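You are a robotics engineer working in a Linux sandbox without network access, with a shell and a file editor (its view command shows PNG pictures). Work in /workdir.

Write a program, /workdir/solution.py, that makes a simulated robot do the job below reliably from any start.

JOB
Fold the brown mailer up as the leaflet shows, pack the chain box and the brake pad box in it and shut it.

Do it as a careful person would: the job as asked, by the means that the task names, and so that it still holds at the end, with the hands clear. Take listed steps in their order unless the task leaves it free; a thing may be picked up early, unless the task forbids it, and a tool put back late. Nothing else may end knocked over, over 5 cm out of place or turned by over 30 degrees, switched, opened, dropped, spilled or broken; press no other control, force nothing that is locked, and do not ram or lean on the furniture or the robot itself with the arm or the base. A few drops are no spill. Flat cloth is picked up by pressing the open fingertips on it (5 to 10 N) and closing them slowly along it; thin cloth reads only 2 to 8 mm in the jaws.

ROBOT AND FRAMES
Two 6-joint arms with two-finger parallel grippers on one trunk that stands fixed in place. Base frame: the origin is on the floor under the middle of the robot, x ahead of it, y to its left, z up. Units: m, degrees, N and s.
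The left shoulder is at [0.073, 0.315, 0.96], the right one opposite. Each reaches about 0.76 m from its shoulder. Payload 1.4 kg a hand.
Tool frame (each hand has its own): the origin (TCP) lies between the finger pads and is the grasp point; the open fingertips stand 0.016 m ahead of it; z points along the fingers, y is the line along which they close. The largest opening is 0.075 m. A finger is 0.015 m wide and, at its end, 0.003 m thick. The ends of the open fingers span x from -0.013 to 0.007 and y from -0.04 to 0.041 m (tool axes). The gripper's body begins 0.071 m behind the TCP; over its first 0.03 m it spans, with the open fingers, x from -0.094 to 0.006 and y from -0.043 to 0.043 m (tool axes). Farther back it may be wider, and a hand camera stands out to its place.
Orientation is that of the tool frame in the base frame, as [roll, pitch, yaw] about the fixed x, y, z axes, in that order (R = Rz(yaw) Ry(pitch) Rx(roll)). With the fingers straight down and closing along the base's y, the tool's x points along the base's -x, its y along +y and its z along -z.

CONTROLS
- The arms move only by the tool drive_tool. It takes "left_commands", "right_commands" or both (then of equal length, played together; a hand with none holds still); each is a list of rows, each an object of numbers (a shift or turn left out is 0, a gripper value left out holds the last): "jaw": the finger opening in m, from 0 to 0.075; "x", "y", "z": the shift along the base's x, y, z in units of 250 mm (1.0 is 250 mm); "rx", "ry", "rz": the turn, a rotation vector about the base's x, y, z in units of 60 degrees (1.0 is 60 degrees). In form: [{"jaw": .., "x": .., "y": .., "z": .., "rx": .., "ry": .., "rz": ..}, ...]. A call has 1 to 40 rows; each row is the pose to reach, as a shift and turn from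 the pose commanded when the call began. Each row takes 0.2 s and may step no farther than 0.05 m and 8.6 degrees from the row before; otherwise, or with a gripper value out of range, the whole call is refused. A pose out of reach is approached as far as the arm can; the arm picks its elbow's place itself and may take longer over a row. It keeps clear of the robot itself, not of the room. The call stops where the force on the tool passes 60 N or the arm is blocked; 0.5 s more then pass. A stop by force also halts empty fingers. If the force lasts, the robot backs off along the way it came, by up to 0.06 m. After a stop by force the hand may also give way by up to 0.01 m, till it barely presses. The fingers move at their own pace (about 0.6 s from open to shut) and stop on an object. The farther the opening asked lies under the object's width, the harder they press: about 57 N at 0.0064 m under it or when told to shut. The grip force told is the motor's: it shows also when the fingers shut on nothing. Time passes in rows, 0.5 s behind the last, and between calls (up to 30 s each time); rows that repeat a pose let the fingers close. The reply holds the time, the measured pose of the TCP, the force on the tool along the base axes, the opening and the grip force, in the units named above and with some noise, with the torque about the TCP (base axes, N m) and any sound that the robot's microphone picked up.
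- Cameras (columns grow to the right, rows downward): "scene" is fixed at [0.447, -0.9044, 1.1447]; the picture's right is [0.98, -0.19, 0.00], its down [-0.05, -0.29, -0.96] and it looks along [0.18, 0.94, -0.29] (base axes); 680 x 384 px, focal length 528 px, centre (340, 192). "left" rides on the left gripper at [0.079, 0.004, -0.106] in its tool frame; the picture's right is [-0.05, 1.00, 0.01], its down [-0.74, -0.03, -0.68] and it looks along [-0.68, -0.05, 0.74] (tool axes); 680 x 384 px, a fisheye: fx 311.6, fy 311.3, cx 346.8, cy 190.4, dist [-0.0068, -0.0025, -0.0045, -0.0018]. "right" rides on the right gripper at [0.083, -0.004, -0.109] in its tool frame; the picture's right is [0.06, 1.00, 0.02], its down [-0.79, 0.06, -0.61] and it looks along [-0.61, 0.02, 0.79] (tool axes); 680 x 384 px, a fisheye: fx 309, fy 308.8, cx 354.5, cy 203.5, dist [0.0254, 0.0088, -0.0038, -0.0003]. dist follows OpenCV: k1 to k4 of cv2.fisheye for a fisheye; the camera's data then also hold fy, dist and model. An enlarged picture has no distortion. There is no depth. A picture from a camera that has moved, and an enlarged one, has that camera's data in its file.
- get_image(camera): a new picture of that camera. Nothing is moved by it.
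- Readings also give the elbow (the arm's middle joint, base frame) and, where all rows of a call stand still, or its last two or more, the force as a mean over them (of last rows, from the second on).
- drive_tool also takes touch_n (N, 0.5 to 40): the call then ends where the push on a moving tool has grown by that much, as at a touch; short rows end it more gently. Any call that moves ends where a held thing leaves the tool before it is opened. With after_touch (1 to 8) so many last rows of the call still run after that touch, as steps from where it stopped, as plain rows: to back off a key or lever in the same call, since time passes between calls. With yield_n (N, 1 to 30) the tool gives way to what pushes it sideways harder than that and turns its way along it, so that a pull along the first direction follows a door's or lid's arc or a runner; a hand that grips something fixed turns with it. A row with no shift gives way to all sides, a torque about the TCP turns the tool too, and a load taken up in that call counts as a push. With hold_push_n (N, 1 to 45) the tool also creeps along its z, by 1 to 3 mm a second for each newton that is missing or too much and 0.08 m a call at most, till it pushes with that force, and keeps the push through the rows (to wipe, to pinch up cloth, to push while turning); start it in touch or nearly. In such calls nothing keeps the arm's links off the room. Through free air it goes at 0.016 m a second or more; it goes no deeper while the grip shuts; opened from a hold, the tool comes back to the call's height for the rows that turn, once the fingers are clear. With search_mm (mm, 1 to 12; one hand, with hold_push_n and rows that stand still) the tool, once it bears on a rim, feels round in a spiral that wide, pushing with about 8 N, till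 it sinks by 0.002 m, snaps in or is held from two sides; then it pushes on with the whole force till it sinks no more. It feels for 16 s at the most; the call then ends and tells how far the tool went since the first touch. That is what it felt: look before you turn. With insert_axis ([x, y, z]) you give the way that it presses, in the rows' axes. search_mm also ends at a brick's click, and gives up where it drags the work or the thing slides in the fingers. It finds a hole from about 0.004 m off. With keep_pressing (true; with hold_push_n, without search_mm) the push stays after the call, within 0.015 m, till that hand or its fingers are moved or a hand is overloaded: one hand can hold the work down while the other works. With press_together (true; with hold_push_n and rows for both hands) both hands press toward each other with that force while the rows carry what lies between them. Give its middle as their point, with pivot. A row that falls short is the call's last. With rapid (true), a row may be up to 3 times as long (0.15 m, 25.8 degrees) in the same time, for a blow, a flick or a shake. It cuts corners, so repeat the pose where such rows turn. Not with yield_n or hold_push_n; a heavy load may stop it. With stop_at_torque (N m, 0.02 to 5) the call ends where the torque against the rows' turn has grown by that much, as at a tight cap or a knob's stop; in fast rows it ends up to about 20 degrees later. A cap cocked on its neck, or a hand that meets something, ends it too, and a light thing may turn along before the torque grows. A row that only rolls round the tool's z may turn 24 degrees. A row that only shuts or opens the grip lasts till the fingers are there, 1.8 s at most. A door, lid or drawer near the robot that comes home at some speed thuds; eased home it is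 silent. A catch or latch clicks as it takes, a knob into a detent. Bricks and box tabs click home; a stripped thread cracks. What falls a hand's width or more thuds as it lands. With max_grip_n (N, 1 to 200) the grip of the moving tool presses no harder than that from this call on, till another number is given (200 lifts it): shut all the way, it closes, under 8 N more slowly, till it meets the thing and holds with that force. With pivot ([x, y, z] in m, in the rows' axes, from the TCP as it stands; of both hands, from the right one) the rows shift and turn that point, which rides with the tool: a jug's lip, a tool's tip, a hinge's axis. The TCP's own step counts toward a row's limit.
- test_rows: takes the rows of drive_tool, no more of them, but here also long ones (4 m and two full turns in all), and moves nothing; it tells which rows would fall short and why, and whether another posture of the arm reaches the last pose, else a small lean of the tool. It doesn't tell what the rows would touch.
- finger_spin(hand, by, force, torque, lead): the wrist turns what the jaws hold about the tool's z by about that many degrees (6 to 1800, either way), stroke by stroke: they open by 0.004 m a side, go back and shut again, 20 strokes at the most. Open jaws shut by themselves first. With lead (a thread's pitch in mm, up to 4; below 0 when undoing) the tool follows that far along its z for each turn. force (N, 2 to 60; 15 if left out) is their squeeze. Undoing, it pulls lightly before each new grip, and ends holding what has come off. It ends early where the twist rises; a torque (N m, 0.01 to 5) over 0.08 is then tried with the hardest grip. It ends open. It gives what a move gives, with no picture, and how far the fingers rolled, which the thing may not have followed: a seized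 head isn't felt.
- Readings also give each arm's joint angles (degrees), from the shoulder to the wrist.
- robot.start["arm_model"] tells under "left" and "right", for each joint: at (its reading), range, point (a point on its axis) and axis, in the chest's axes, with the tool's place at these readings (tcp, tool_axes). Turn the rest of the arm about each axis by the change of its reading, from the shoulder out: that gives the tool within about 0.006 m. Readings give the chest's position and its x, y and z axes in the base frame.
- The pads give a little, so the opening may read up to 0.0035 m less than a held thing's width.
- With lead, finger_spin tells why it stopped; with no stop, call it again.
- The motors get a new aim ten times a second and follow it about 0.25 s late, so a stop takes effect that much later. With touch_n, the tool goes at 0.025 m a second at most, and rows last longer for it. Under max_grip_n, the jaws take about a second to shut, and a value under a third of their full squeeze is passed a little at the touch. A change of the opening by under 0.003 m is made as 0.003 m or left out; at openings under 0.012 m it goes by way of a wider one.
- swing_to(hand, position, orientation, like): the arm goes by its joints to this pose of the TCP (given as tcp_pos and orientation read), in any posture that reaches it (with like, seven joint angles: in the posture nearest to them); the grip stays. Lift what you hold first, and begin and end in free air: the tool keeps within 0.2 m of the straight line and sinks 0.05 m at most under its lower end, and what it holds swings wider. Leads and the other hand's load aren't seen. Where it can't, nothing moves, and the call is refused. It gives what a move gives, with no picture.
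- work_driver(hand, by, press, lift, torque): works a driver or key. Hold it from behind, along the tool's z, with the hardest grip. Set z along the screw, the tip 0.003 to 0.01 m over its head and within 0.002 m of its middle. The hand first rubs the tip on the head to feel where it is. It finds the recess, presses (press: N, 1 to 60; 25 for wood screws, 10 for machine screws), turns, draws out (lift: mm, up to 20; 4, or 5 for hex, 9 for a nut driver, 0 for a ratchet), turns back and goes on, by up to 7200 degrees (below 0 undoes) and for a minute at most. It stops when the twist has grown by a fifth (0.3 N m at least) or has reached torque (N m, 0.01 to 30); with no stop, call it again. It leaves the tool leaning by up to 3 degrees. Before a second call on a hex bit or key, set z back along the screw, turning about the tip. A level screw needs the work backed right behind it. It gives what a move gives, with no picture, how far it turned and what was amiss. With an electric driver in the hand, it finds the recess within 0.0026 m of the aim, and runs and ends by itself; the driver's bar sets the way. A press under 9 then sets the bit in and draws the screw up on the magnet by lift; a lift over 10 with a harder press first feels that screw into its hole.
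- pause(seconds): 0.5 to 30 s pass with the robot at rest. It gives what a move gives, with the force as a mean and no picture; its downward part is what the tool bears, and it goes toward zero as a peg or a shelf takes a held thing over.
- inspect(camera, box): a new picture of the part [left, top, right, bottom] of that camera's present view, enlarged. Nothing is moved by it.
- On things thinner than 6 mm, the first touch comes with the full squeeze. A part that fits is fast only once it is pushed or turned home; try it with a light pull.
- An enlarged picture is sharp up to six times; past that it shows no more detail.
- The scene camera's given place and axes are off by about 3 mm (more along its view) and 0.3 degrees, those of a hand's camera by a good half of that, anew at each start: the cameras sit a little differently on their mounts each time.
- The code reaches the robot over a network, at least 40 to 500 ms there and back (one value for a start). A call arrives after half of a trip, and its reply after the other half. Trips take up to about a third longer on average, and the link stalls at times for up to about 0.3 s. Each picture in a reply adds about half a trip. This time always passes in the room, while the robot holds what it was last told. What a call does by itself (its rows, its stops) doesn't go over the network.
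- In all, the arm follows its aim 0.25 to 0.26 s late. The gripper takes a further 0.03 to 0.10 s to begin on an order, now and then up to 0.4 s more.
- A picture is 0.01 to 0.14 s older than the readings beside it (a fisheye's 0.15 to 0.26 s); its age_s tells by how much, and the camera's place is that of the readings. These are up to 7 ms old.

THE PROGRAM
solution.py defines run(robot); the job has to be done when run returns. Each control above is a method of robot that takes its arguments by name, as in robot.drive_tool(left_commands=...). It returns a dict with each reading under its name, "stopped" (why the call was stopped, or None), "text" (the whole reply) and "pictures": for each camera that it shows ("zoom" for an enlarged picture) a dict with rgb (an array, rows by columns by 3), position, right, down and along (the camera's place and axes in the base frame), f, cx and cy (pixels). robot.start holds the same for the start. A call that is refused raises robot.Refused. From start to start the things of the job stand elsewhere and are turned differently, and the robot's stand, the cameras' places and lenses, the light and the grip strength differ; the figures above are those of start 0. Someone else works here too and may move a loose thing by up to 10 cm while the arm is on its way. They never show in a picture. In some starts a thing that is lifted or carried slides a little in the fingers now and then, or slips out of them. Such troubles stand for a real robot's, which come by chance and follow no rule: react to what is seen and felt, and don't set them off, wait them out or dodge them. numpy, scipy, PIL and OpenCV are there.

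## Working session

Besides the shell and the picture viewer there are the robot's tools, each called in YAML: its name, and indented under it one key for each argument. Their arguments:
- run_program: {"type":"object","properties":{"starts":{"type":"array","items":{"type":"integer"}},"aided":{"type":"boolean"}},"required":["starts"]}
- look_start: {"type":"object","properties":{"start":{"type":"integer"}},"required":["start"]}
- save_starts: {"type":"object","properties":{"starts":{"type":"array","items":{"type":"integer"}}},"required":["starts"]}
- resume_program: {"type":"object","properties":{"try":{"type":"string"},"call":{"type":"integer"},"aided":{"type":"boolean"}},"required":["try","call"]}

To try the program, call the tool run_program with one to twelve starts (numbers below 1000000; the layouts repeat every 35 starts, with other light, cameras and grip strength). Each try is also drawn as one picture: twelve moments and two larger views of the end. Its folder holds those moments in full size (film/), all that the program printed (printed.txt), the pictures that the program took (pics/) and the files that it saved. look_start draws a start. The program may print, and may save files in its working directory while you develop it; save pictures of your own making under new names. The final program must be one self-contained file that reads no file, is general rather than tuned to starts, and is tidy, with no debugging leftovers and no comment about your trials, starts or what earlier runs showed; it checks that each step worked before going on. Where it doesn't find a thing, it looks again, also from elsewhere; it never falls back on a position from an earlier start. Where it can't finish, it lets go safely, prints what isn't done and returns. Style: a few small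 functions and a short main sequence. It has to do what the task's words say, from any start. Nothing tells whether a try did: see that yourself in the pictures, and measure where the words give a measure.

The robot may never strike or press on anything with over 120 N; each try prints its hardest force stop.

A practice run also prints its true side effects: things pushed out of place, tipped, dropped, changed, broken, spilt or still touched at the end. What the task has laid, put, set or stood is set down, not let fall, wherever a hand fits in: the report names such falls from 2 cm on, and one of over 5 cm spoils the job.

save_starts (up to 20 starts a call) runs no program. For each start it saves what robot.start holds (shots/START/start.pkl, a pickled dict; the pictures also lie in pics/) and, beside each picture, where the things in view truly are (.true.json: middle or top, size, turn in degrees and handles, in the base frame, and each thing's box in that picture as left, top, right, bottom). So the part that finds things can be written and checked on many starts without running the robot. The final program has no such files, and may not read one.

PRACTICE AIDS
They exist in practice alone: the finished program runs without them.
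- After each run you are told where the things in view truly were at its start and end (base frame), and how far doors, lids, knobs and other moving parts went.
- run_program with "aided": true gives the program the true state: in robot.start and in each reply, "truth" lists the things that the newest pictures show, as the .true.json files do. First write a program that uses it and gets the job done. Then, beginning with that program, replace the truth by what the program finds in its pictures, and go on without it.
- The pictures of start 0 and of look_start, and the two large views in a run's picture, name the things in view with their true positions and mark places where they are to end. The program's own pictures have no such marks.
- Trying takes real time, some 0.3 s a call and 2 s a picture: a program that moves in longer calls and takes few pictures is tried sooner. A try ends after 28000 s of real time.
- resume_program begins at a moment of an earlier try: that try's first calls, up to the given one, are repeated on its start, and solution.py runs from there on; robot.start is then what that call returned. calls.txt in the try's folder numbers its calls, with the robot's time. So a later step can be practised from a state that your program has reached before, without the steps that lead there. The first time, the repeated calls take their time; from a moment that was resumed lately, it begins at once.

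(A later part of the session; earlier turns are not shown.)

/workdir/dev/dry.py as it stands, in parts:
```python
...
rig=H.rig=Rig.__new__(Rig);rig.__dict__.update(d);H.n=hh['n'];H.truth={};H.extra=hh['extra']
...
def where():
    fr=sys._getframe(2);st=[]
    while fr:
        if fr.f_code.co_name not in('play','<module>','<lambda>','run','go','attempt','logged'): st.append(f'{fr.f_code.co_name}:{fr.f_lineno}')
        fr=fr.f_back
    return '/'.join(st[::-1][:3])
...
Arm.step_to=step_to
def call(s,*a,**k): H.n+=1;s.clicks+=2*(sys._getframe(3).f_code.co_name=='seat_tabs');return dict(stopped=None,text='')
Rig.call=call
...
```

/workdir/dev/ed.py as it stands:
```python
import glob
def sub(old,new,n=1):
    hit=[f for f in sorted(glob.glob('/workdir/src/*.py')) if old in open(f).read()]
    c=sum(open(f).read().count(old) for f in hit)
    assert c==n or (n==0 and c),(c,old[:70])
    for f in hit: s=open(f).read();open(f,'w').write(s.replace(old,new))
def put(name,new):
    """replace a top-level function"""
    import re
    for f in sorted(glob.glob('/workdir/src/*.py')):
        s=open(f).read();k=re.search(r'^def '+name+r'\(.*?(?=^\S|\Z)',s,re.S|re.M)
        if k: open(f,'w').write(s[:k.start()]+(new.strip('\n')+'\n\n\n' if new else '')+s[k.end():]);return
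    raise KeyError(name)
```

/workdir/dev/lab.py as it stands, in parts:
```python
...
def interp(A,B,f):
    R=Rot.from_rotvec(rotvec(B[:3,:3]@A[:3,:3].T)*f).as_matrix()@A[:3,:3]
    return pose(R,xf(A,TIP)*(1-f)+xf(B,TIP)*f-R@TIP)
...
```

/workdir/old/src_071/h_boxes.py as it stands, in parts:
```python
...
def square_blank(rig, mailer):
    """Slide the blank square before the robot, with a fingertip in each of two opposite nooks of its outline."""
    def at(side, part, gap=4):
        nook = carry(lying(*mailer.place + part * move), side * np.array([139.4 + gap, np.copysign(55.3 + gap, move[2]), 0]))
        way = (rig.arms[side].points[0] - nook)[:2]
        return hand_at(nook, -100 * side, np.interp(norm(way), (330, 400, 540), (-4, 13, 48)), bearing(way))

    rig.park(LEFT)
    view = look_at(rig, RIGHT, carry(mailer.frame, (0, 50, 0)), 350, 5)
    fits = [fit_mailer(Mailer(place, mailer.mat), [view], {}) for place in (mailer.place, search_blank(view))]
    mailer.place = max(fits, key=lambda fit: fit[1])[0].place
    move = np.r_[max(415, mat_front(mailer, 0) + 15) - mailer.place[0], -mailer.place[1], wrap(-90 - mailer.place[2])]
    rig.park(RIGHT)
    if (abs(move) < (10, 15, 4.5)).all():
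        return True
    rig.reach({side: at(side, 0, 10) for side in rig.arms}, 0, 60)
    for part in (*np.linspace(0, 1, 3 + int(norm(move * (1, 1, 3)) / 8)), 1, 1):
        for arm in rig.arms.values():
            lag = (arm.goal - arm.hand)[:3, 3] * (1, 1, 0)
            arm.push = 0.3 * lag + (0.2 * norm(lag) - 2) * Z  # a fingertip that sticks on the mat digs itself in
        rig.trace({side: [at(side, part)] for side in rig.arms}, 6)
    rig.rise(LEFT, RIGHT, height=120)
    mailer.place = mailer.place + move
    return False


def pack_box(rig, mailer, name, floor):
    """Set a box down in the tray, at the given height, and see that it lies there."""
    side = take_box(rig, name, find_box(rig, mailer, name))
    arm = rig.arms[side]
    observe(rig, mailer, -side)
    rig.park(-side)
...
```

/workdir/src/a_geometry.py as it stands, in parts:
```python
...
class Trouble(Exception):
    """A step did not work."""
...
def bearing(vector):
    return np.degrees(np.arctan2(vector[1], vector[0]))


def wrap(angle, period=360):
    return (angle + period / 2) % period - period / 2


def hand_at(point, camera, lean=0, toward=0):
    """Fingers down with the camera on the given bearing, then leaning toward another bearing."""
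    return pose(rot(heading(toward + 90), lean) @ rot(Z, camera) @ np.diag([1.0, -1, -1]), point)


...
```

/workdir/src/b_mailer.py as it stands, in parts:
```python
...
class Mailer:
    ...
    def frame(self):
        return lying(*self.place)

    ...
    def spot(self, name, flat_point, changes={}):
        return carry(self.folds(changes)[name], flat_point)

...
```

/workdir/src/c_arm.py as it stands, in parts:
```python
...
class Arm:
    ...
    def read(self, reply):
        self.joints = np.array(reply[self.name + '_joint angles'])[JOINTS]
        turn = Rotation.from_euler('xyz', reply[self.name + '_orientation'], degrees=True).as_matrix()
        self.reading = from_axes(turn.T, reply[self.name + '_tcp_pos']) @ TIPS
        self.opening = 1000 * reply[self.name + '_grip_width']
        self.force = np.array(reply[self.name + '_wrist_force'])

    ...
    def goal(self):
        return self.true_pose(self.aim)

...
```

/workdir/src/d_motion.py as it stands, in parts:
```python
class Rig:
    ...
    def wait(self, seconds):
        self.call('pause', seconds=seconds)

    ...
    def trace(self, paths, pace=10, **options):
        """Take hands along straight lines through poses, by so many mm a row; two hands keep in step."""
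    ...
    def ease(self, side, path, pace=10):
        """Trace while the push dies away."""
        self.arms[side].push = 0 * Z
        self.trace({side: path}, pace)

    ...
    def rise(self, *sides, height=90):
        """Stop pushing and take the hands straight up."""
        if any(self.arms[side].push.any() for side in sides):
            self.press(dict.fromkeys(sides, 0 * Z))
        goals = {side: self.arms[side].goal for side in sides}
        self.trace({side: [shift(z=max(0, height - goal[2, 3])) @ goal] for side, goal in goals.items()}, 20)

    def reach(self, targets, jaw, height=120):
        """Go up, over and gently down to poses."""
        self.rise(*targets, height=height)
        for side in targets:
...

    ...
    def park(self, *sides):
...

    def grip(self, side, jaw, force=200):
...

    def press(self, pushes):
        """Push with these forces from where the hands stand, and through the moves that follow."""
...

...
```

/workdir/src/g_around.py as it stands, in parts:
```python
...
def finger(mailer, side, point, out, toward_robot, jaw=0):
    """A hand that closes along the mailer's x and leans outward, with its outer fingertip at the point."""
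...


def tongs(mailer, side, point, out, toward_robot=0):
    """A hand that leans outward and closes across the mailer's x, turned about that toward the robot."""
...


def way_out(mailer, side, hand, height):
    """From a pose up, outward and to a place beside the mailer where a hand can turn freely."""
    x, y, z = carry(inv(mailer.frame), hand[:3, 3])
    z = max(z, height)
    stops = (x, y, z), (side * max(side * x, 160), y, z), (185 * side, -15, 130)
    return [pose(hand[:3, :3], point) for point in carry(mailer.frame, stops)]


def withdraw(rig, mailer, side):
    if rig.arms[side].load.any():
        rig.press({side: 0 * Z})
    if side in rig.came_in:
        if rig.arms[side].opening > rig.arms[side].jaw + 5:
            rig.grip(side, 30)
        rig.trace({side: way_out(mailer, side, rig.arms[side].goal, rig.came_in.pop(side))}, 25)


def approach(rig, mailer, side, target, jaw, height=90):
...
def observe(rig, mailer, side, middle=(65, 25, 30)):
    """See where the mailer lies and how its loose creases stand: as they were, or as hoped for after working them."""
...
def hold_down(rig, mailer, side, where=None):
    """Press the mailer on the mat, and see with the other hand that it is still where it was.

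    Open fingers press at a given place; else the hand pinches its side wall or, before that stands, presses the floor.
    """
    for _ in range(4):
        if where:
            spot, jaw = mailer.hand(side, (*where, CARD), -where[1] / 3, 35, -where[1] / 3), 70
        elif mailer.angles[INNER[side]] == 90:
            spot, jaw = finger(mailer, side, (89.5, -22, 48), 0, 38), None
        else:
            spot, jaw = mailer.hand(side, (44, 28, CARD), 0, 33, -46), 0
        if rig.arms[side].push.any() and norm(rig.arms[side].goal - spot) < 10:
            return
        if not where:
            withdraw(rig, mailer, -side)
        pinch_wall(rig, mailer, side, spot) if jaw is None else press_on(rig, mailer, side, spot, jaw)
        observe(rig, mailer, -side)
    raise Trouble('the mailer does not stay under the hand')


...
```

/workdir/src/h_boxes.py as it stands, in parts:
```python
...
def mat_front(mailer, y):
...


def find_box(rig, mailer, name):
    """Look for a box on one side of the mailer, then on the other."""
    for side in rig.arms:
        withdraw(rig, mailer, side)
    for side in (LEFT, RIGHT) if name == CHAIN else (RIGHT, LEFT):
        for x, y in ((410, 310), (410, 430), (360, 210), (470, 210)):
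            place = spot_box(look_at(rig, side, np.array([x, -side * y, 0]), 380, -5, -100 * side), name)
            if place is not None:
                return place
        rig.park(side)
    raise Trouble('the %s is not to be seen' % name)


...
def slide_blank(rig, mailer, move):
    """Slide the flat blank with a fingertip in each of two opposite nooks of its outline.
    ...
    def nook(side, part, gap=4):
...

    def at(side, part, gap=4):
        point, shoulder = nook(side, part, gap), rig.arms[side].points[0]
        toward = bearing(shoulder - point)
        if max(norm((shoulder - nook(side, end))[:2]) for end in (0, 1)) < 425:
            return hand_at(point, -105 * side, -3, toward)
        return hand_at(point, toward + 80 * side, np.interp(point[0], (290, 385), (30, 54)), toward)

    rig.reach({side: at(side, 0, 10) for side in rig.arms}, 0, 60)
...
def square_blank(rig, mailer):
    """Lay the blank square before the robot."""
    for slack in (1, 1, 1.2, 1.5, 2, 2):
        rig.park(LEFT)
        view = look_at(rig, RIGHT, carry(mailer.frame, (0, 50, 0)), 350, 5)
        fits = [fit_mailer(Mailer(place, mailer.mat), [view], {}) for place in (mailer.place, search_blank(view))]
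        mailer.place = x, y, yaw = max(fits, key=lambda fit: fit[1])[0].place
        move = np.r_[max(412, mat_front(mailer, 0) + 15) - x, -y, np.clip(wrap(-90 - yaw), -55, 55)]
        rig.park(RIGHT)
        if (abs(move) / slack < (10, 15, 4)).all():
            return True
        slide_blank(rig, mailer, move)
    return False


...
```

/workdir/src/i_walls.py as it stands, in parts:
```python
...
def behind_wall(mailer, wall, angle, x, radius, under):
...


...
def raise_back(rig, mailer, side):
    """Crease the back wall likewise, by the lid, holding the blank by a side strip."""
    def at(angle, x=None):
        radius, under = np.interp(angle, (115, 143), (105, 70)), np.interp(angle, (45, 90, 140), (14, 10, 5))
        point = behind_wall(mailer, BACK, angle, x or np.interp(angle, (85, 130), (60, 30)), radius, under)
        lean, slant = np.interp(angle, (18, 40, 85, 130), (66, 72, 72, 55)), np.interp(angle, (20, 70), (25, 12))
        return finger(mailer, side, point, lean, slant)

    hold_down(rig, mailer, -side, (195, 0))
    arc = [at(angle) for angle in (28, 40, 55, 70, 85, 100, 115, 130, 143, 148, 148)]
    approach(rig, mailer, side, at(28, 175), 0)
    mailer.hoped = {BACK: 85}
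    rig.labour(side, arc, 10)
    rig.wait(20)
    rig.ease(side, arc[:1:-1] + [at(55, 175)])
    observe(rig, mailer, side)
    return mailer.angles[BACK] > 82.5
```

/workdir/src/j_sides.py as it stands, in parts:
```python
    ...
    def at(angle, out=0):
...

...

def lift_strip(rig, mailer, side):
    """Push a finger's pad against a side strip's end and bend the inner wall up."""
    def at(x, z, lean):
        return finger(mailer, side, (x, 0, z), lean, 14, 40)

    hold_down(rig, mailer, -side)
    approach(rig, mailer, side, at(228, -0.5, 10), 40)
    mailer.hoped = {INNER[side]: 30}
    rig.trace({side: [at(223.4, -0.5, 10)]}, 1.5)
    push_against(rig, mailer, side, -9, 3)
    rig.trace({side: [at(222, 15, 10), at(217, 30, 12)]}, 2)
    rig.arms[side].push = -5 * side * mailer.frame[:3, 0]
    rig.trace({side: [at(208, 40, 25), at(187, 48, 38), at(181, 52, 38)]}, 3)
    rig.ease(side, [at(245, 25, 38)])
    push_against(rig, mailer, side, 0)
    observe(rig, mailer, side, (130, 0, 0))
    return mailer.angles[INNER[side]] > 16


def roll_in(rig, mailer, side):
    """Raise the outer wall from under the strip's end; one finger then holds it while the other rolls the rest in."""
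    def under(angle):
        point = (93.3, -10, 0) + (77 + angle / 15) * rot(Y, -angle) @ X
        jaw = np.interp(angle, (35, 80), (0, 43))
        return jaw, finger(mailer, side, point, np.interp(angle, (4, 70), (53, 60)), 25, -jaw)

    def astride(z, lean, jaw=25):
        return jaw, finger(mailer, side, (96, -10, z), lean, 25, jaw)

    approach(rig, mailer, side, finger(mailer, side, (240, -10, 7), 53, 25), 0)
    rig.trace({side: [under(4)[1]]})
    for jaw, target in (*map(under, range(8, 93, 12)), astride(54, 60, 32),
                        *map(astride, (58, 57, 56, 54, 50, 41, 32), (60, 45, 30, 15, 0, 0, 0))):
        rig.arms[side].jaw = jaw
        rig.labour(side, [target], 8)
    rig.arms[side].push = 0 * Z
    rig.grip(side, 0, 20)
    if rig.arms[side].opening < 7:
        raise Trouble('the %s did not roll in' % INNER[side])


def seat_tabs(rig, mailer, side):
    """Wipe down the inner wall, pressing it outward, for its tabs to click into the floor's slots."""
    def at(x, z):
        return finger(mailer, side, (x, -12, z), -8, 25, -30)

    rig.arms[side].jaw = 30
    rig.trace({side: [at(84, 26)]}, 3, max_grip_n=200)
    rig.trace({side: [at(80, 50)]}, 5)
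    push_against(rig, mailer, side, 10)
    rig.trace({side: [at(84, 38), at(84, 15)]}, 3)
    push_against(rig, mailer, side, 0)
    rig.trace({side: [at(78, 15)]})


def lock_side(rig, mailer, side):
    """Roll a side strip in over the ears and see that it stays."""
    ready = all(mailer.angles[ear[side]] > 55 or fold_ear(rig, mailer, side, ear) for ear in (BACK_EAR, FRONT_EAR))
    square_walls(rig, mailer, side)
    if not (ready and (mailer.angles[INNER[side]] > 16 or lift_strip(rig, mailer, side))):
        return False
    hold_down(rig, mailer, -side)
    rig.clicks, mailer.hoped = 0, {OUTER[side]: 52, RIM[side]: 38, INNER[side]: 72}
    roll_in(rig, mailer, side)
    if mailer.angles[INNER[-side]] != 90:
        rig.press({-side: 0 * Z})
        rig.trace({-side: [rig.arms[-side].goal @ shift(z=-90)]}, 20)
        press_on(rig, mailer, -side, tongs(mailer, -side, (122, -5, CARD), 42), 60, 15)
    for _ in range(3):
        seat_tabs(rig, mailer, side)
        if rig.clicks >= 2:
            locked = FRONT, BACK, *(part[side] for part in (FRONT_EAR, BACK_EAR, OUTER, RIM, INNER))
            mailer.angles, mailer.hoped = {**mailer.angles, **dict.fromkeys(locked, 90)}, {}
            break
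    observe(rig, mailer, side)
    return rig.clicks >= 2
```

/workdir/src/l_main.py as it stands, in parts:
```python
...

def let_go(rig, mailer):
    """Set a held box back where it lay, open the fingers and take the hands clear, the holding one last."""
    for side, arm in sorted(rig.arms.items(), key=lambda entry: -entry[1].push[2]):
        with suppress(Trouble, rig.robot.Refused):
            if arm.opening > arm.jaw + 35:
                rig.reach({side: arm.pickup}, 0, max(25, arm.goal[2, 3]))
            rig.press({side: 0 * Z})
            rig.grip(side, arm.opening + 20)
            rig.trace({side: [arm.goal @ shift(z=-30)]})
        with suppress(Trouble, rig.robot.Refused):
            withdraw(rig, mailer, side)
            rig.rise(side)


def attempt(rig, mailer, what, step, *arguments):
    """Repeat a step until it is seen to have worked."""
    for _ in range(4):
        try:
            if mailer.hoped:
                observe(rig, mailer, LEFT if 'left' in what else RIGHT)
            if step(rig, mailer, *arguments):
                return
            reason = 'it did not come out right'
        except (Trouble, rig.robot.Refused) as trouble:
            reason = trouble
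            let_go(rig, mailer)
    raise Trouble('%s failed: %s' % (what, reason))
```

```bash
cd /workdir && cp -r src old/src_073 && cd dev && python - <<'E'
from ed import *
sub('''        toward = bearing(shoulder - point)
        if max(norm((shoulder - nook(side, end))[:2]) for end in (0, 1)) < 425:
            return hand_at(point, -105 * side, -3, toward)
        return hand_at(point, toward + 80 * side, np.interp(point[0], (290, 385), (30, 54)), toward)
''','''        toward, distance = bearing(shoulder - point), norm((shoulder - point)[:2])
        if norm((shoulder - nook(side, 0))[:2]) < 400:
            return hand_at(point, -105 * side, np.interp(distance, (425, 540), (-3, 25)), toward)
        return hand_at(point, toward + 80 * side, np.interp(distance, (320, 420), (5, 54)), toward)
''')
sub('''        mailer.place = x, y, yaw = max(fits, key=lambda fit: fit[1])[0].place
        move = np.r_[max(412, mat_front(mailer, 0) + 15) - x, -y, np.clip(wrap(-90 - yaw), -55, 55)]
        rig.park(RIGHT)
        if (abs(move) / slack < (10, 15, 4)).all():
            return True
        slide_blank(rig, mailer, move)
    return False
''','''        mailer.place = max(fits, key=lambda fit: fit[1])[0].place
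        rig.park(RIGHT)
        if (abs(way_home(mailer)) / slack < (10, 15, 4)).all():
            return True
        slide_blank(rig, mailer, way_home(mailer))
    return False


def square_tray(rig, mailer):
    """Slide a tray that has strayed back by its front wall."""
    side = LEFT if mailer.place[1] > 0 else RIGHT
    point = behind_wall(mailer, FRONT, mailer.angles[FRONT], 35, 45, -CARD / 2)
    withdraw(rig, mailer, -side)
    rig.park(-side)
    approach(rig, mailer, side, tongs(mailer, side, point, 25), 40)
    rig.grip(side, 0, 30)
    mailer.place = mailer.place + way_home(mailer)
    rig.trace({side: [tongs(mailer, side, point, 25)]}, 5)
    rig.grip(side, 40)
    observe(rig, mailer, side)
''')
sub('''def find_box(''','''def way_home(mailer):
    """The shift and turn that bring the mailer toward the place where both hands can work on it."""
    x, y, yaw = mailer.place
    return np.r_[max(412, mat_front(mailer, 0) + 15) - x, -y, np.clip(wrap(-90 - yaw), -55, 55)]


def find_box(''')
sub('''            if step(rig''','''            if mailer.angles[BACK] > 70 and (abs(way_home(mailer)) > (25, 35, 12)).any():
                square_tray(rig, mailer)
            if step(rig''')
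sub("stops = (x, y, z), (side","stops = *[(x, y, z)] * 3, (side")
sub("-where[1] / 3, 35, -where[1] / 3), 70","-where[1] / 3, 34 + where[0] / 25, -where[1] / 3), 70")
sub("(195, 0))","(204, 0))")
sub("mailer.hoped = {BACK: 85}","mailer.hoped = {BACK: 85, WING[-side]: 10}")
sub("mailer.hoped = {INNER[side]: 30}","mailer.hoped = {OUTER[side]: 6, RIM[side]: 6, INNER[side]: 6}")
sub('''    rig.arms[side].push = -5 * side * mailer.frame[:3, 0]
    rig.trace({side: [at(208, 40, 25), at(187, 48, 38), at(181, 52, 38)]}, 3)
    rig.ease(side, [at(245, 25, 38)])
''','''    rig.arms[side].push = -2.5 * side * mailer.frame[:3, 0]
    rig.trace({side: [at(210, 42, 28), at(202, 58, 40), at(193, 70, 44)]}, 3)
    rig.ease(side, [at(245, 25, 44)])
''')
sub("and bend the inner wall up.","and bend the strip up, so that a finger fits under it.")
sub("    return mailer.angles[INNER[side]] > 16\n","    return strip_gap(mailer, side) > 12\n")
sub("(mailer.angles[INNER[side]] > 16 or","(strip_gap(mailer, side) > 12 or")
sub("def lift_strip(",'''def strip_gap(mailer, side):
    return mailer.spot(INNER[side], (223.4 * side, 0, 0))[2]


def lift_strip(''')
sub("(58, 57, 56, 54, 50, 41, 32), (60, 45, 30, 15, 0, 0, 0)","(58, 57, 56, 54, 50, 41, 32, 22), (60, 45, 30, 15, 0, 0, 0, 0)")
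sub('''    rig.arms[side].push = 0 * Z
    rig.grip(side, 0, 20)
    if rig.arms[side].opening < 7:
        raise Trouble('the %s did not roll in' % INNER[side])
''','''    rig.ease(side, [finger(mailer, side, (87, -10, 22), 0, 25)])
''')
put('seat_tabs','''
def seat_tabs(rig, side):
    """Squeeze the rolled wall until its tabs have crept over the floor to their slots, then pull it down into them."""
    arm, rig.clicks = rig.arms[side], 0
    for _ in range(6):
        rig.grip(side, 0)
        rig.wait(6)
        if arm.opening < 11:
            break
        rig.grip(side, 34)
    if not 6 < arm.opening < 11:
        raise Trouble('the %s did not roll in' % INNER[side])
    rig.press({side: -35 * Z})
    for force in (200, 35, 25, 18, 12):
        if rig.clicks < 2:
            rig.grip(side, 0, force)
            rig.wait(2)
    return rig.clicks >= 2
''')
s=open('/workdir/src/j_sides.py').read();a=s.index("    rig.clicks, mailer.hoped = 0,");b=s.index("# ----",a)
open('/workdir/src/j_sides.py','w').write(s[:a]+'''    mailer.hoped = {OUTER[side]: 52, RIM[side]: 48, INNER[side]: 60}  # where it springs to unless it locks
    roll_in(rig, mailer, side)
    if seat_tabs(rig, side):
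        locked = FRONT, BACK, *(part[side] for part in (FRONT_EAR, BACK_EAR, OUTER, RIM, INNER))
        mailer.angles, mailer.hoped = {**mailer.angles, **dict.fromkeys(locked, 90)}, {}
    observe(rig, mailer, side)
    return mailer.angles[INNER[side]] == 90


'''+s[b:])
put('let_go','''
def let_go(rig, mailer):
    """Set a held box back where it lay and take the hands clear, the one that holds the mailer down last."""
    for side, arm in sorted(rig.arms.items(), key=lambda entry: -entry[1].push[2]):
        with suppress(Trouble, rig.robot.Refused):
            if arm.opening > arm.jaw + 35:
                rig.reach({side: arm.pickup}, 0, max(25, arm.goal[2, 3]))
                rig.grip(side, 75)
            withdraw(rig, mailer, side)
            rig.rise(side)
''')
sub("if rig.arms[side].opening > rig.arms[side].jaw + 5:","if rig.arms[side].opening > rig.arms[side].jaw + 1.5 and rig.arms[side].jaw < 30:")
s=open('dry.py').read().replace("sys._getframe(3).f_code.co_name=='seat_tabs'","sys._getframe(2).f_code.co_name=='seat_tabs'");open('dry.py','w').write(s)
E
THR=5 python dry.py 070_start31/92 "(331,26,-104)"; THR=5 python dry.py 073_start13/505
```

```text
raise_front:68 l fl:fing-10
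lock_side:111 r arms-19
lock_side:112 r arms-13
calls 334
reached S19 @621
fold_wing:20 r row:fing-7
fold_wing:19 r rw:fing-7
fold_wing:20 l low:fing-7
fold_flap:34 r rw:body-12
fold_flap:36 r rw:body-9
shut_lid:61 r tf:body-16
shut_lid:71 l l:fing-15 tf:fing-15
calls 621Traceback (most recent call last):
  File "<stdin>", line 95, in <module>
ValueError: substring not found
Traceback (most recent call last):
  File "/workdir/dev/dry.py", line 53, in <module>
    try: g['run'](None)
         ~~~~~~~~^^^^^^
  File "solution.py", line 3, in run
    def run(robot): go(robot,cheat=False,tries=3)
                    ~~^^^^^^^^^^^^^^^^^^^^^^^^^^^
  File "/workdir/dev/harness.py", line 149, in go
    try: attempt(rig,m,what,logged,*args)
         ~~~~~~~^^^^^^^^^^^^^^^^^^^^^^^^^
  File "/workdir/src/l_main.py", line 43, in attempt
    if step(rig, mailer, *arguments):
       ~~~~^^^^^^^^^^^^^^^^^^^^^^^^^
  File "/workdir/dev/harness.py", line 145, in logged
    try: ok=step(*a)
            ~~~~^^^^
  File "/workdir/src/j_sides.py", line 115, in lock_side
    seat_tabs(rig, mailer, side)
    ~~~~~~~~~^^^^^^^^^^^^^^^^^^^
TypeError: seat_tabs() takes 2 positional arguments but 3 were given
```

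```bash
cd /workdir && wc -l src/*.py && cat src/a_geometry.py src/b_mailer.py
```

```text
   86 src/a_geometry.py
   97 src/b_mailer.py
  126 src/c_arm.py
  128 src/d_motion.py
  242 src/e_vision.py
   69 src/f_survey.py
   96 src/g_around.py
  142 src/h_boxes.py
   95 src/i_walls.py
  123 src/j_sides.py
   76 src/k_lid.py
   49 src/l_main.py
 1329 total
"""Fold the mailer as the leaflet shows, pack the chain box and the brake pad box, and shut it.

Lengths are in mm and angles in degrees. The world frame lies under the base frame, z = 0 on the mat.
The mailer's frame lies under the middle of its floor, x to its right side and y toward its lid.
A hand's pose is that of the point between its fingertips.
"""
import re
from contextlib import suppress
from functools import cached_property

import cv2
import numpy as np
from numpy.linalg import inv, norm
from scipy.spatial.transform import Rotation

X, Y, Z = np.eye(3)
LEFT, RIGHT = -1, 1


class Trouble(Exception):
    """A step did not work."""


# ---------------------------------------------------------------- geometry

def rot(axis, angle=1.0):
    return cv2.Rodrigues(np.radians(angle) * np.asarray(axis, float))[0]


def pose(turn=np.eye(3), place=(0, 0, 0)):
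    result = np.eye(4)
    result[:3, :3], result[:3, 3] = turn, place
    return result


def shift(x=0, y=0, z=0):
    return pose(place=(x, y, z))


def from_axes(axes, metres):
    return pose(Rotation.from_matrix(np.transpose(axes)).as_matrix(), 1000 * np.array(metres))


def about(point, axis, angle=1.0):
    turn = rot(axis, angle)
    return pose(turn, point - turn @ point)


def lying(x, y, yaw):
    return pose(rot(Z, yaw), (x, y, 0))


def twist(six):
    return pose(rot(six[3:]), six[:3])


def untwist(frame):
    return np.r_[frame[:3, 3], Rotation.from_matrix(frame[:3, :3]).as_rotvec(degrees=True)]


def carry(frame, points):
    return np.asarray(points, float) @ frame[:3, :3].T + frame[:3, 3]


def heading(angle):
    return rot(Z, angle)[:, 0]


def bearing(vector):
    return np.degrees(np.arctan2(vector[1], vector[0]))


def wrap(angle, period=360):
    return (angle + period / 2) % period - period / 2


def hand_at(point, camera, lean=0, toward=0):
    """Fingers down with the camera on the given bearing, then leaning toward another bearing."""
    return pose(rot(heading(toward + 90), lean) @ rot(Z, camera) @ np.diag([1.0, -1, -1]), point)


def jacobian(function, values, step=0.01):
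    here = function(values)
    return here, np.array([function(values + d) - here for d in step * np.eye(len(values))]).T / step


# ---------------------------------------------------------------- the mailer's cut

CARD = 3.0
FLOOR, FRONT, BACK, LID, FLAP = 'floor', 'front wall', 'back wall', 'lid', 'tuck flap'
FRONT_EAR, BACK_EAR, OUTER, RIM, INNER, WING = (
    {LEFT: 'left ' + name, RIGHT: 'right ' + name}
    for name in ('front ear', 'back ear', 'outer wall', 'wall top', 'inner wall', 'wing'))


def cut_panels():
    """Each panel of the flat blank: its parent, a point on its crease, the way out from that, its outline."""
    def mirrored(half, flip):
        return np.vstack([half, np.multiply(half[::-1], flip)])

    ear = np.array([(90, 56.8), (135.4, 56.8), (139.4, 60.5), (139.4, 98.5), (114.8, 112.7), (90, 114.4)])
    wing = np.array([(82.3, 119.2), (91.2, 120.4), (99.9, 124.1), (108.8, 130.1), (117.8, 138.8),
                     (126.7, 149.7), (135.4, 162.9), (135.4, 194.7), (82.3, 214.1)])
    flap = [(77.3, 221.2), (77.3, 255.6), (75.5, 263.8), (71.1, 270.8), (64.1, 275.2), (55.9, 277)]
    panels = {FLOOR: (None, -54, -Y, mirrored([(93.3, -54), (93.3, 54)], (-1, 1))),
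              FRONT: (FLOOR, 54, -Y, mirrored([(90, -117), (90, -54)], (-1, 1))),
              BACK: (FLOOR, 54, Y, mirrored([(90, 54), (90, 117)], (-1, 1))),
              LID: (BACK, 117, Y, mirrored([(82.3, 117), (82.3, 221.2)], (-1, 1))),
              FLAP: (LID, 221.2, Y, mirrored(flap, (-1, 1)))}
    for s in (LEFT, RIGHT):
        panels[FRONT_EAR[s]] = FRONT, 90, s * X, ear * (s, -1)
        panels[BACK_EAR[s]] = BACK, 90, s * X, ear * (s, 1)
        panels[WING[s]] = LID, 82.3, s * X, wing * (s, 1)
        panels[OUTER[s]] = FLOOR, 93.3, s * X, mirrored([(s * 93.3, 55.3), (s * 156.3, 55.3)], (1, -1))
        panels[RIM[s]] = OUTER[s], 156.3, s * X, mirrored([(s * 156.3, 51.3), (s * 163.2, 51.3)], (1, -1))
        panels[INNER[s]] = RIM[s], 163.2, s * X, mirrored([(s * 163.2, 51.3), (s * 223.4, 47.8)], (1, -1))
    return {name: (parent, reach * out + CARD / 2 * Z, out, outline)
            for name, (parent, reach, out, outline) in panels.items()}


PANELS = cut_panels()


def sides_of(outline):
    """The start, the run and the outward normal of each side of a convex outline."""
    run = np.roll(outline, -1, 0) - outline
    normal = run[:, ::-1] * (1, -1) / norm(run, axis=1)[:, None]
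    return outline, run, normal * np.sign(((outline - outline.mean(0)) * normal).sum(1))[:, None]


def outside(outline, points):
    """How far points lie outside a convex outline."""
    start, _, normal = sides_of(outline)
    return (points[..., :2] @ normal.T - (start * normal).sum(1)).max(-1)


def cut_edges(name):
    """Points along a panel's plain cut edges, with their outward normals."""
    rows = np.array([(*(start + run * part), 0, *normal, 0)
                     for start, run, normal in zip(*sides_of(PANELS[name][3]))
                     for part in np.arange(2, norm(run) - 1, 4) / norm(run)])
    points, normals = rows[:, :3], rows[:, 3:]
    x, y = abs(points[:, :2]).T
    plain = ~((x > 223) & (y > 16) & (y < 41)) & ~((x < 13) & (points[:, 1] < -116))
    for panel in PANELS.values():
        plain &= outside(panel[3], points + 0.5 * normals) > 0
    return points[plain], normals[plain]


EDGES = {name: cut_edges(name) for name in PANELS}


class Mailer:
    """Where the mailer is thought to lie (x, y, yaw), the mat under it and how far each crease is folded."""

    def __init__(self, place, mat=None, angles=None):
        self.place, self.mat = np.array(place, float), mat
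        self.angles, self.hoped = dict(angles or dict.fromkeys(PANELS, 0.0)), {}

    @property
    def frame(self):
        return lying(*self.place)

    def folds(self, changes={}):
        """For each panel, the motion from the flat blank to its folded place, in the mailer's frame."""
        angles, folds = {**self.angles, **changes}, {None: np.eye(4)}
        for name, (parent, crease, out, _) in PANELS.items():
            folds[name] = folds[parent] @ about(crease, (out[1], -out[0], 0), angles[name])
        return folds

    def seams(self):
        folds = self.folds()
        return np.vstack([carry(folds[name], points) for name, points in SEAMS.items()])

    def spot(self, name, flat_point, changes={}):
        return carry(self.folds(changes)[name], flat_point)

    def hand(self, side, point, camera, lean=0, toward=0):
        """A hand's pose in the world from one given for the mailer's right side."""
        camera, toward = 90 + side * (camera - 90), 90 + side * (toward - 90)
        return self.frame @ hand_at(np.multiply(point, (side, 1, 1)), camera, lean, toward)
```

```bash
cd /workdir && cat src/c_arm.py src/d_motion.py
```

```text
# ---------------------------------------------------------------- the arms

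JOINTS = [0, 1, 3, 4, 5, 6]
TIPS = shift(1.5, 0, 16)
LINK_WEIGHTS = np.array([14.4, 9.6, 4.6, 3.9, 6.9])
PUSH_STEP = 2.5
GIVE = np.array([0.27, 0.22, 0.3, 5, 5, 6])  # of each joint, per N m
# An arm's errors: joint offsets, sag of four joints per N m, camera tilt, place over the mat, shoulder tilt.
USUAL_ERRORS = np.r_[np.zeros(6), 0.04, 0.13, 0.45, 0.9, 0, 0, 0, 0, 0, -740, 0, -0.7]
ERROR_SPREAD = np.r_[0.4, 0.6, 0.6, 3, 2, 2, 0.04, 0.06, 0.15, 0.2, [0.15] * 3, 15, 3, 20, 0.3, 0.4]


class Arm:
    """One arm's kinematics, with the errors between its readings and its true pose."""

    def __init__(self, start, side):
        self.side, self.name = side, 'left' if side == LEFT else 'right'
        model = {key: np.array(value) for key, value in start['arm_model'][self.name].items()}
        chest = from_axes(start['chest axes'], start['chest position'])
        self.zero, self.range = model['at'][JOINTS], model['range'][JOINTS]
        self.points = carry(chest, 1000 * model['point'][JOINTS])
        axes = model['axis'][JOINTS] @ chest[:3, :3].T
        self.axes = axes / norm(axes, axis=1)[:, None]
        self.tips = chest @ from_axes(model['tool_axes'], model['tcp']) @ TIPS
        self.errors, self.mat_tint, self.pickup = USUAL_ERRORS, None, None
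        self.read(start)
        self.aim, self.order, self.jaw = self.joints, self.reading, self.opening
        self.push = self.load = np.zeros(3)
        lens = start['pictures'][self.name]
        self.mount = inv(self.reading) @ from_axes([lens['right'], lens['down'], lens['along']], lens['position'])

    def read(self, reply):
        self.joints = np.array(reply[self.name + '_joint angles'])[JOINTS]
        turn = Rotation.from_euler('xyz', reply[self.name + '_orientation'], degrees=True).as_matrix()
        self.reading = from_axes(turn.T, reply[self.name + '_tcp_pos']) @ TIPS
        self.opening = 1000 * reply[self.name + '_grip_width']
        self.force = np.array(reply[self.name + '_wrist_force'])

    def chain(self, joints):
        """The hand's pose and each joint's point and axis, in the base frame of a faultless arm."""
        frame, points, axes = np.eye(4), np.zeros((6, 3)), np.zeros((6, 3))
        for j, angle in enumerate(joints - self.zero):
            points[j], axes[j] = carry(frame, self.points[j]), frame[:3, :3] @ self.axes[j]
            frame = frame @ about(self.points[j], self.axes[j], angle)
        return frame @ self.tips, points, axes

    def slack(self, joints, errors):
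        """How far the joints truly stand from their readings."""
        hand, points, axes = self.chain(joints)
        centres = np.vstack([(points[1:4] + points[2:5]) / 2, points[5] - 40 * hand[:3, 2],
                             carry(hand, (-42, 0, -106))])
        levers = np.array([LINK_WEIGHTS[j:] @ (centres[j:] - points[j + 1]) for j in range(4)]) / 1000
        torques = axes[1:5, 1] * levers[:, 0] - axes[1:5, 0] * levers[:, 1]
        return errors[:6] + np.r_[0, errors[6:10] * torques, 0]

    def stand(self, errors):
        return shift(*errors[13:16]) @ about(self.points[1], (*errors[16:], 0))

    def true_pose(self, joints, errors=None):
        errors = self.errors if errors is None else errors
        return self.stand(errors) @ self.chain(joints + self.slack(joints, errors))[0]

    def correction(self, joints, errors=None):
        """What takes a pose that is read at these joints to the true one."""
        return self.true_pose(joints, errors) @ inv(self.chain(joints)[0])

    @property
    def goal(self):
        return self.true_pose(self.aim)

    @property
    def hand(self):
        return self.correction(self.joints) @ self.reading

    @property
    def lag(self):
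        """How far the fingertips trail their goal; the arm bends under its push by more than the readings tell."""
        return (self.goal - self.hand)[:3, 3] + 0.8 * self.load

    def step_to(self, aim):
        """Take the next aim, with the soft joints wound up for the push that the fingertips are to give."""
        hand, points, axes = self.chain(aim)
        self.load = self.load + (self.push - self.load) / max(1, norm(self.push - self.load) / PUSH_STEP)
        torques = np.cross(axes, hand[:3, 3] - points) @ self.load / 1000
        step = untwist(inv(self.order) @ self.chain(aim + GIVE * torques)[0])
        self.aim, self.order = aim, self.order @ twist(step / max(1, norm(step[:3]) / 46, norm(step[3:]) / 8.5))

    def rows(self, aims):
        """The rows of one call that lead through these aims."""
        begin, rows = self.order @ inv(TIPS), []
        for aim in aims:
            self.step_to(aim)
            tcp = self.order @ inv(TIPS)
            values = *(tcp - begin)[:3, 3] / 250, *untwist(tcp @ inv(begin))[3:] / 60, min(self.jaw, 75) / 1000
            rows.append(dict(zip(('x', 'y', 'z', 'rx', 'ry', 'rz', 'jaw'), map(float, values))))
        return rows

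    def handiest(self, poses):
        """The first of these poses that leaves the arm room in its joints, else the one that leaves most."""
        def room(target):
            joints, margin = self.solve(target)
            return min(margin - 10, joints[2] - 70, 0)

        return max(poses, key=room)

    def solve(self, target, seed=None):
        """The joint readings that bring the hand to a pose, and their margin to the joints' limits."""
        target = inv(self.stand(self.errors)) @ target
        if seed is None:
            swing = bearing(carry(target, (-45, 0, -190)) - self.points[0])
            seed = (self.side * swing, 40, 70, 50, 90, self.side * wrap(swing - bearing(-target[:3, 0])))
        joints = np.array(seed, float)
        for _ in range(40):
            hand, points, axes = self.chain(joints)
            turn = cv2.Rodrigues(target[:3, :3] @ hand[:3, :3].T)[0].ravel()
            miss = np.r_[target[:3, 3] - hand[:3, 3], 200 * turn]
            if norm(miss) < 0.05:
                break
            slope = np.hstack([np.cross(axes, hand[:3, 3] - points), 200 * axes])
            step = np.degrees(np.linalg.solve(slope @ slope.T + 10 * np.eye(6), slope @ miss))
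            joints += step * min(1, 25 / abs(step).max())
        joints = wrap(joints - self.slack(joints - self.errors[:6], self.errors))
        margin = min((joints - self.range[:, 0]).min(), (self.range[:, 1] - joints).min())
        return joints, margin if norm(miss) < 1 else -norm(miss)


class Rig:
    """Moves the hands, in true poses of the world frame, and takes pictures."""

    def __init__(self, robot):
        self.robot = robot
        self.arms = {side: Arm(robot.start, side) for side in (LEFT, RIGHT)}
        self.unsure, self.came_in, self.clicks = set(self.arms), {}, 0

    def call(self, control, **arguments):
        reply = getattr(self.robot, control)(**arguments)
        for arm in self.arms.values():
            arm.read(reply)
        self.clicks += sum(line.count('click') for line in re.findall(r'heard.*', reply['text']))
        return reply

    def wait(self, seconds):
        self.call('pause', seconds=seconds)

    def play(self, tracks, **options):
        """Run rows of joint angles, for one arm or both."""
        count = min(40, max(map(len, tracks.values())))
        arms, before = [self.arms[side] for side in tracks], {side: arm.reading for side, arm in self.arms.items()}
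        rows = {arm.name + '_commands': arm.rows([*track, *[track[-1]] * count][:count]) for arm, track in zip(arms, tracks.values())}
        reply = self.call('drive_tool', **rows, **options)
        stopped, short = reply['stopped'], re.findall(r'short by ([\d.]+) m and ([\d.]+)', reply['text'])
        if stopped or short:
            self.unsure |= set(self.arms)
        if stopped:  # a stop makes each arm's order the pose that it had under its load
            for side, arm in self.arms.items():
                arm.order = arm.reading if side in tracks else before[side]
        if stopped and 'left the tool' in stopped:
            count = int(re.search(r'\d+|$', stopped)[0] or count) - 1
            tracks = {side: [*tracks.get(side, []), *[tracks.get(side, [arm.aim])[-1]] * 8] for side, arm in self.arms.items()}
        elif stopped or any(1000 * float(metres) + float(degrees) > 12 for metres, degrees in short):
            for arm in self.arms.values() if stopped else arms:
                arm.aim, arm.order, arm.push, arm.load = arm.joints, arm.order if stopped else arm.reading, 0 * Z, 0 * Z
            raise Trouble('a move fell short (%s)' % (stopped or 'out of reach'))
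        if count < max(map(len, tracks.values())):
            self.play({side: track[min(count, len(track) - 1):] for side, track in tracks.items()}, **options)

    def joints_for(self, side, target, seed=None):
        joints, margin = self.arms[side].solve(target, seed)
        if margin < 0:
            raise Trouble('a place is out of reach for the %s hand' % self.arms[side].name)
        return joints

    def trace(self, paths, pace=10, **options):
        """Take hands along straight lines through poses, by so many mm a row; two hands keep in step."""
        tracks = {side: [self.arms[side].aim] for side in paths}
        last = [self.arms[side].goal for side in paths]
        for poses in zip(*paths.values()):
            steps = [np.r_[(b - a)[:3, 3], untwist(b @ inv(a))[3:]] for a, b in zip(last, poses)]
            count = 1 + int(max(max(norm(step[:3]) / pace, norm(step[3:]) / 7) for step in steps))
            for side, start, step in zip(paths, last, steps):
                for part in np.arange(1, count + 1) / count:
                    target = pose(rot(step[3:], part) @ start[:3, :3], start[:3, 3] + part * step[:3])
                    tracks[side].append(self.joints_for(side, target, tracks[side][-1]))
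            last = poses
        self.play({side: track[1:] for side, track in tracks.items()}, **options)

    def labour(self, side, path, most=10):
        """Trace against a load: at each pose the push is set anew by how far the soft wrist trails."""
        arm = self.arms[side]
        for target in path:
            self.trace({side: [target]}, 6)
            push = arm.push + 0.2 * arm.lag
            arm.push = push / max(1, norm(push) / most)

    def ease(self, side, path, pace=10):
        """Trace while the push dies away."""
        self.arms[side].push = 0 * Z
        self.trace({side: path}, pace)

    def glide(self, targets):
        """Take hands through free air to poses, joint by joint."""
        tracks = {}
        for side, target in targets.items():
            arm, end = self.arms[side], self.joints_for(side, target)
            poses = [arm.chain(joints)[0] for joints in np.linspace(arm.aim, end, 9)]
            steps = [untwist(inv(a) @ b) for a, b in zip(poses, poses[1:])]
            count = 1 + int(8 * max(max(norm(step[:3]) / 40, norm(step[3:]) / 8) for step in steps))
            tracks[side] = np.linspace(arm.aim, end, count + 1)[1:]
        self.play(tracks)
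        for side in self.unsure & set(targets):
            self.restate(self.arms[side])

    def rise(self, *sides, height=90):
        """Stop pushing and take the hands straight up."""
        if any(self.arms[side].push.any() for side in sides):
            self.press(dict.fromkeys(sides, 0 * Z))
        goals = {side: self.arms[side].goal for side in sides}
        self.trace({side: [shift(z=max(0, height - goal[2, 3])) @ goal] for side, goal in goals.items()}, 20)

    def reach(self, targets, jaw, height=120):
        """Go up, over and gently down to poses."""
        self.rise(*targets, height=height)
        for side in targets:
            self.arms[side].jaw = jaw
        self.glide({side: shift(z=height - target[2, 3]) @ target for side, target in targets.items()})
        self.trace({side: [shift(z=6) @ target, shift(z=3) @ target, target] for side, target in targets.items()}, 20)

    def restate(self, arm):
        """Rows are relative: give the pose once outright, so that the robot's order is known."""
        tcp = arm.order @ inv(TIPS)
        angles = Rotation.from_matrix(tcp[:3, :3]).as_euler('xyz', degrees=True)
        self.call('swing_to', hand=arm.name, position=list(tcp[:3, 3] / 1000), orientation=list(angles))
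        self.unsure.discard(arm.side)

    def park(self, *sides):
        self.glide({side: hand_at((290, -430 * side, 200), 180 + 30 * side) for side in sides})

    def grip(self, side, jaw, force=200):
        self.arms[side].jaw = jaw
        self.play({side: [self.arms[side].aim] * 2}, max_grip_n=force)

    def press(self, pushes):
        """Push with these forces from where the hands stand, and through the moves that follow."""
        for side, push in pushes.items():
            self.arms[side].push = push
        count = 1 + int(max(norm(arm.push - arm.load) for arm in self.arms.values()) / PUSH_STEP)
        self.play({side: [self.arms[side].aim] * count for side in pushes})

    def look(self, side):
        arm = self.arms[side]
        self.wait(0.5)
        return View(self.robot.get_image(camera=arm.name)['pictures'][arm.name], arm)
```

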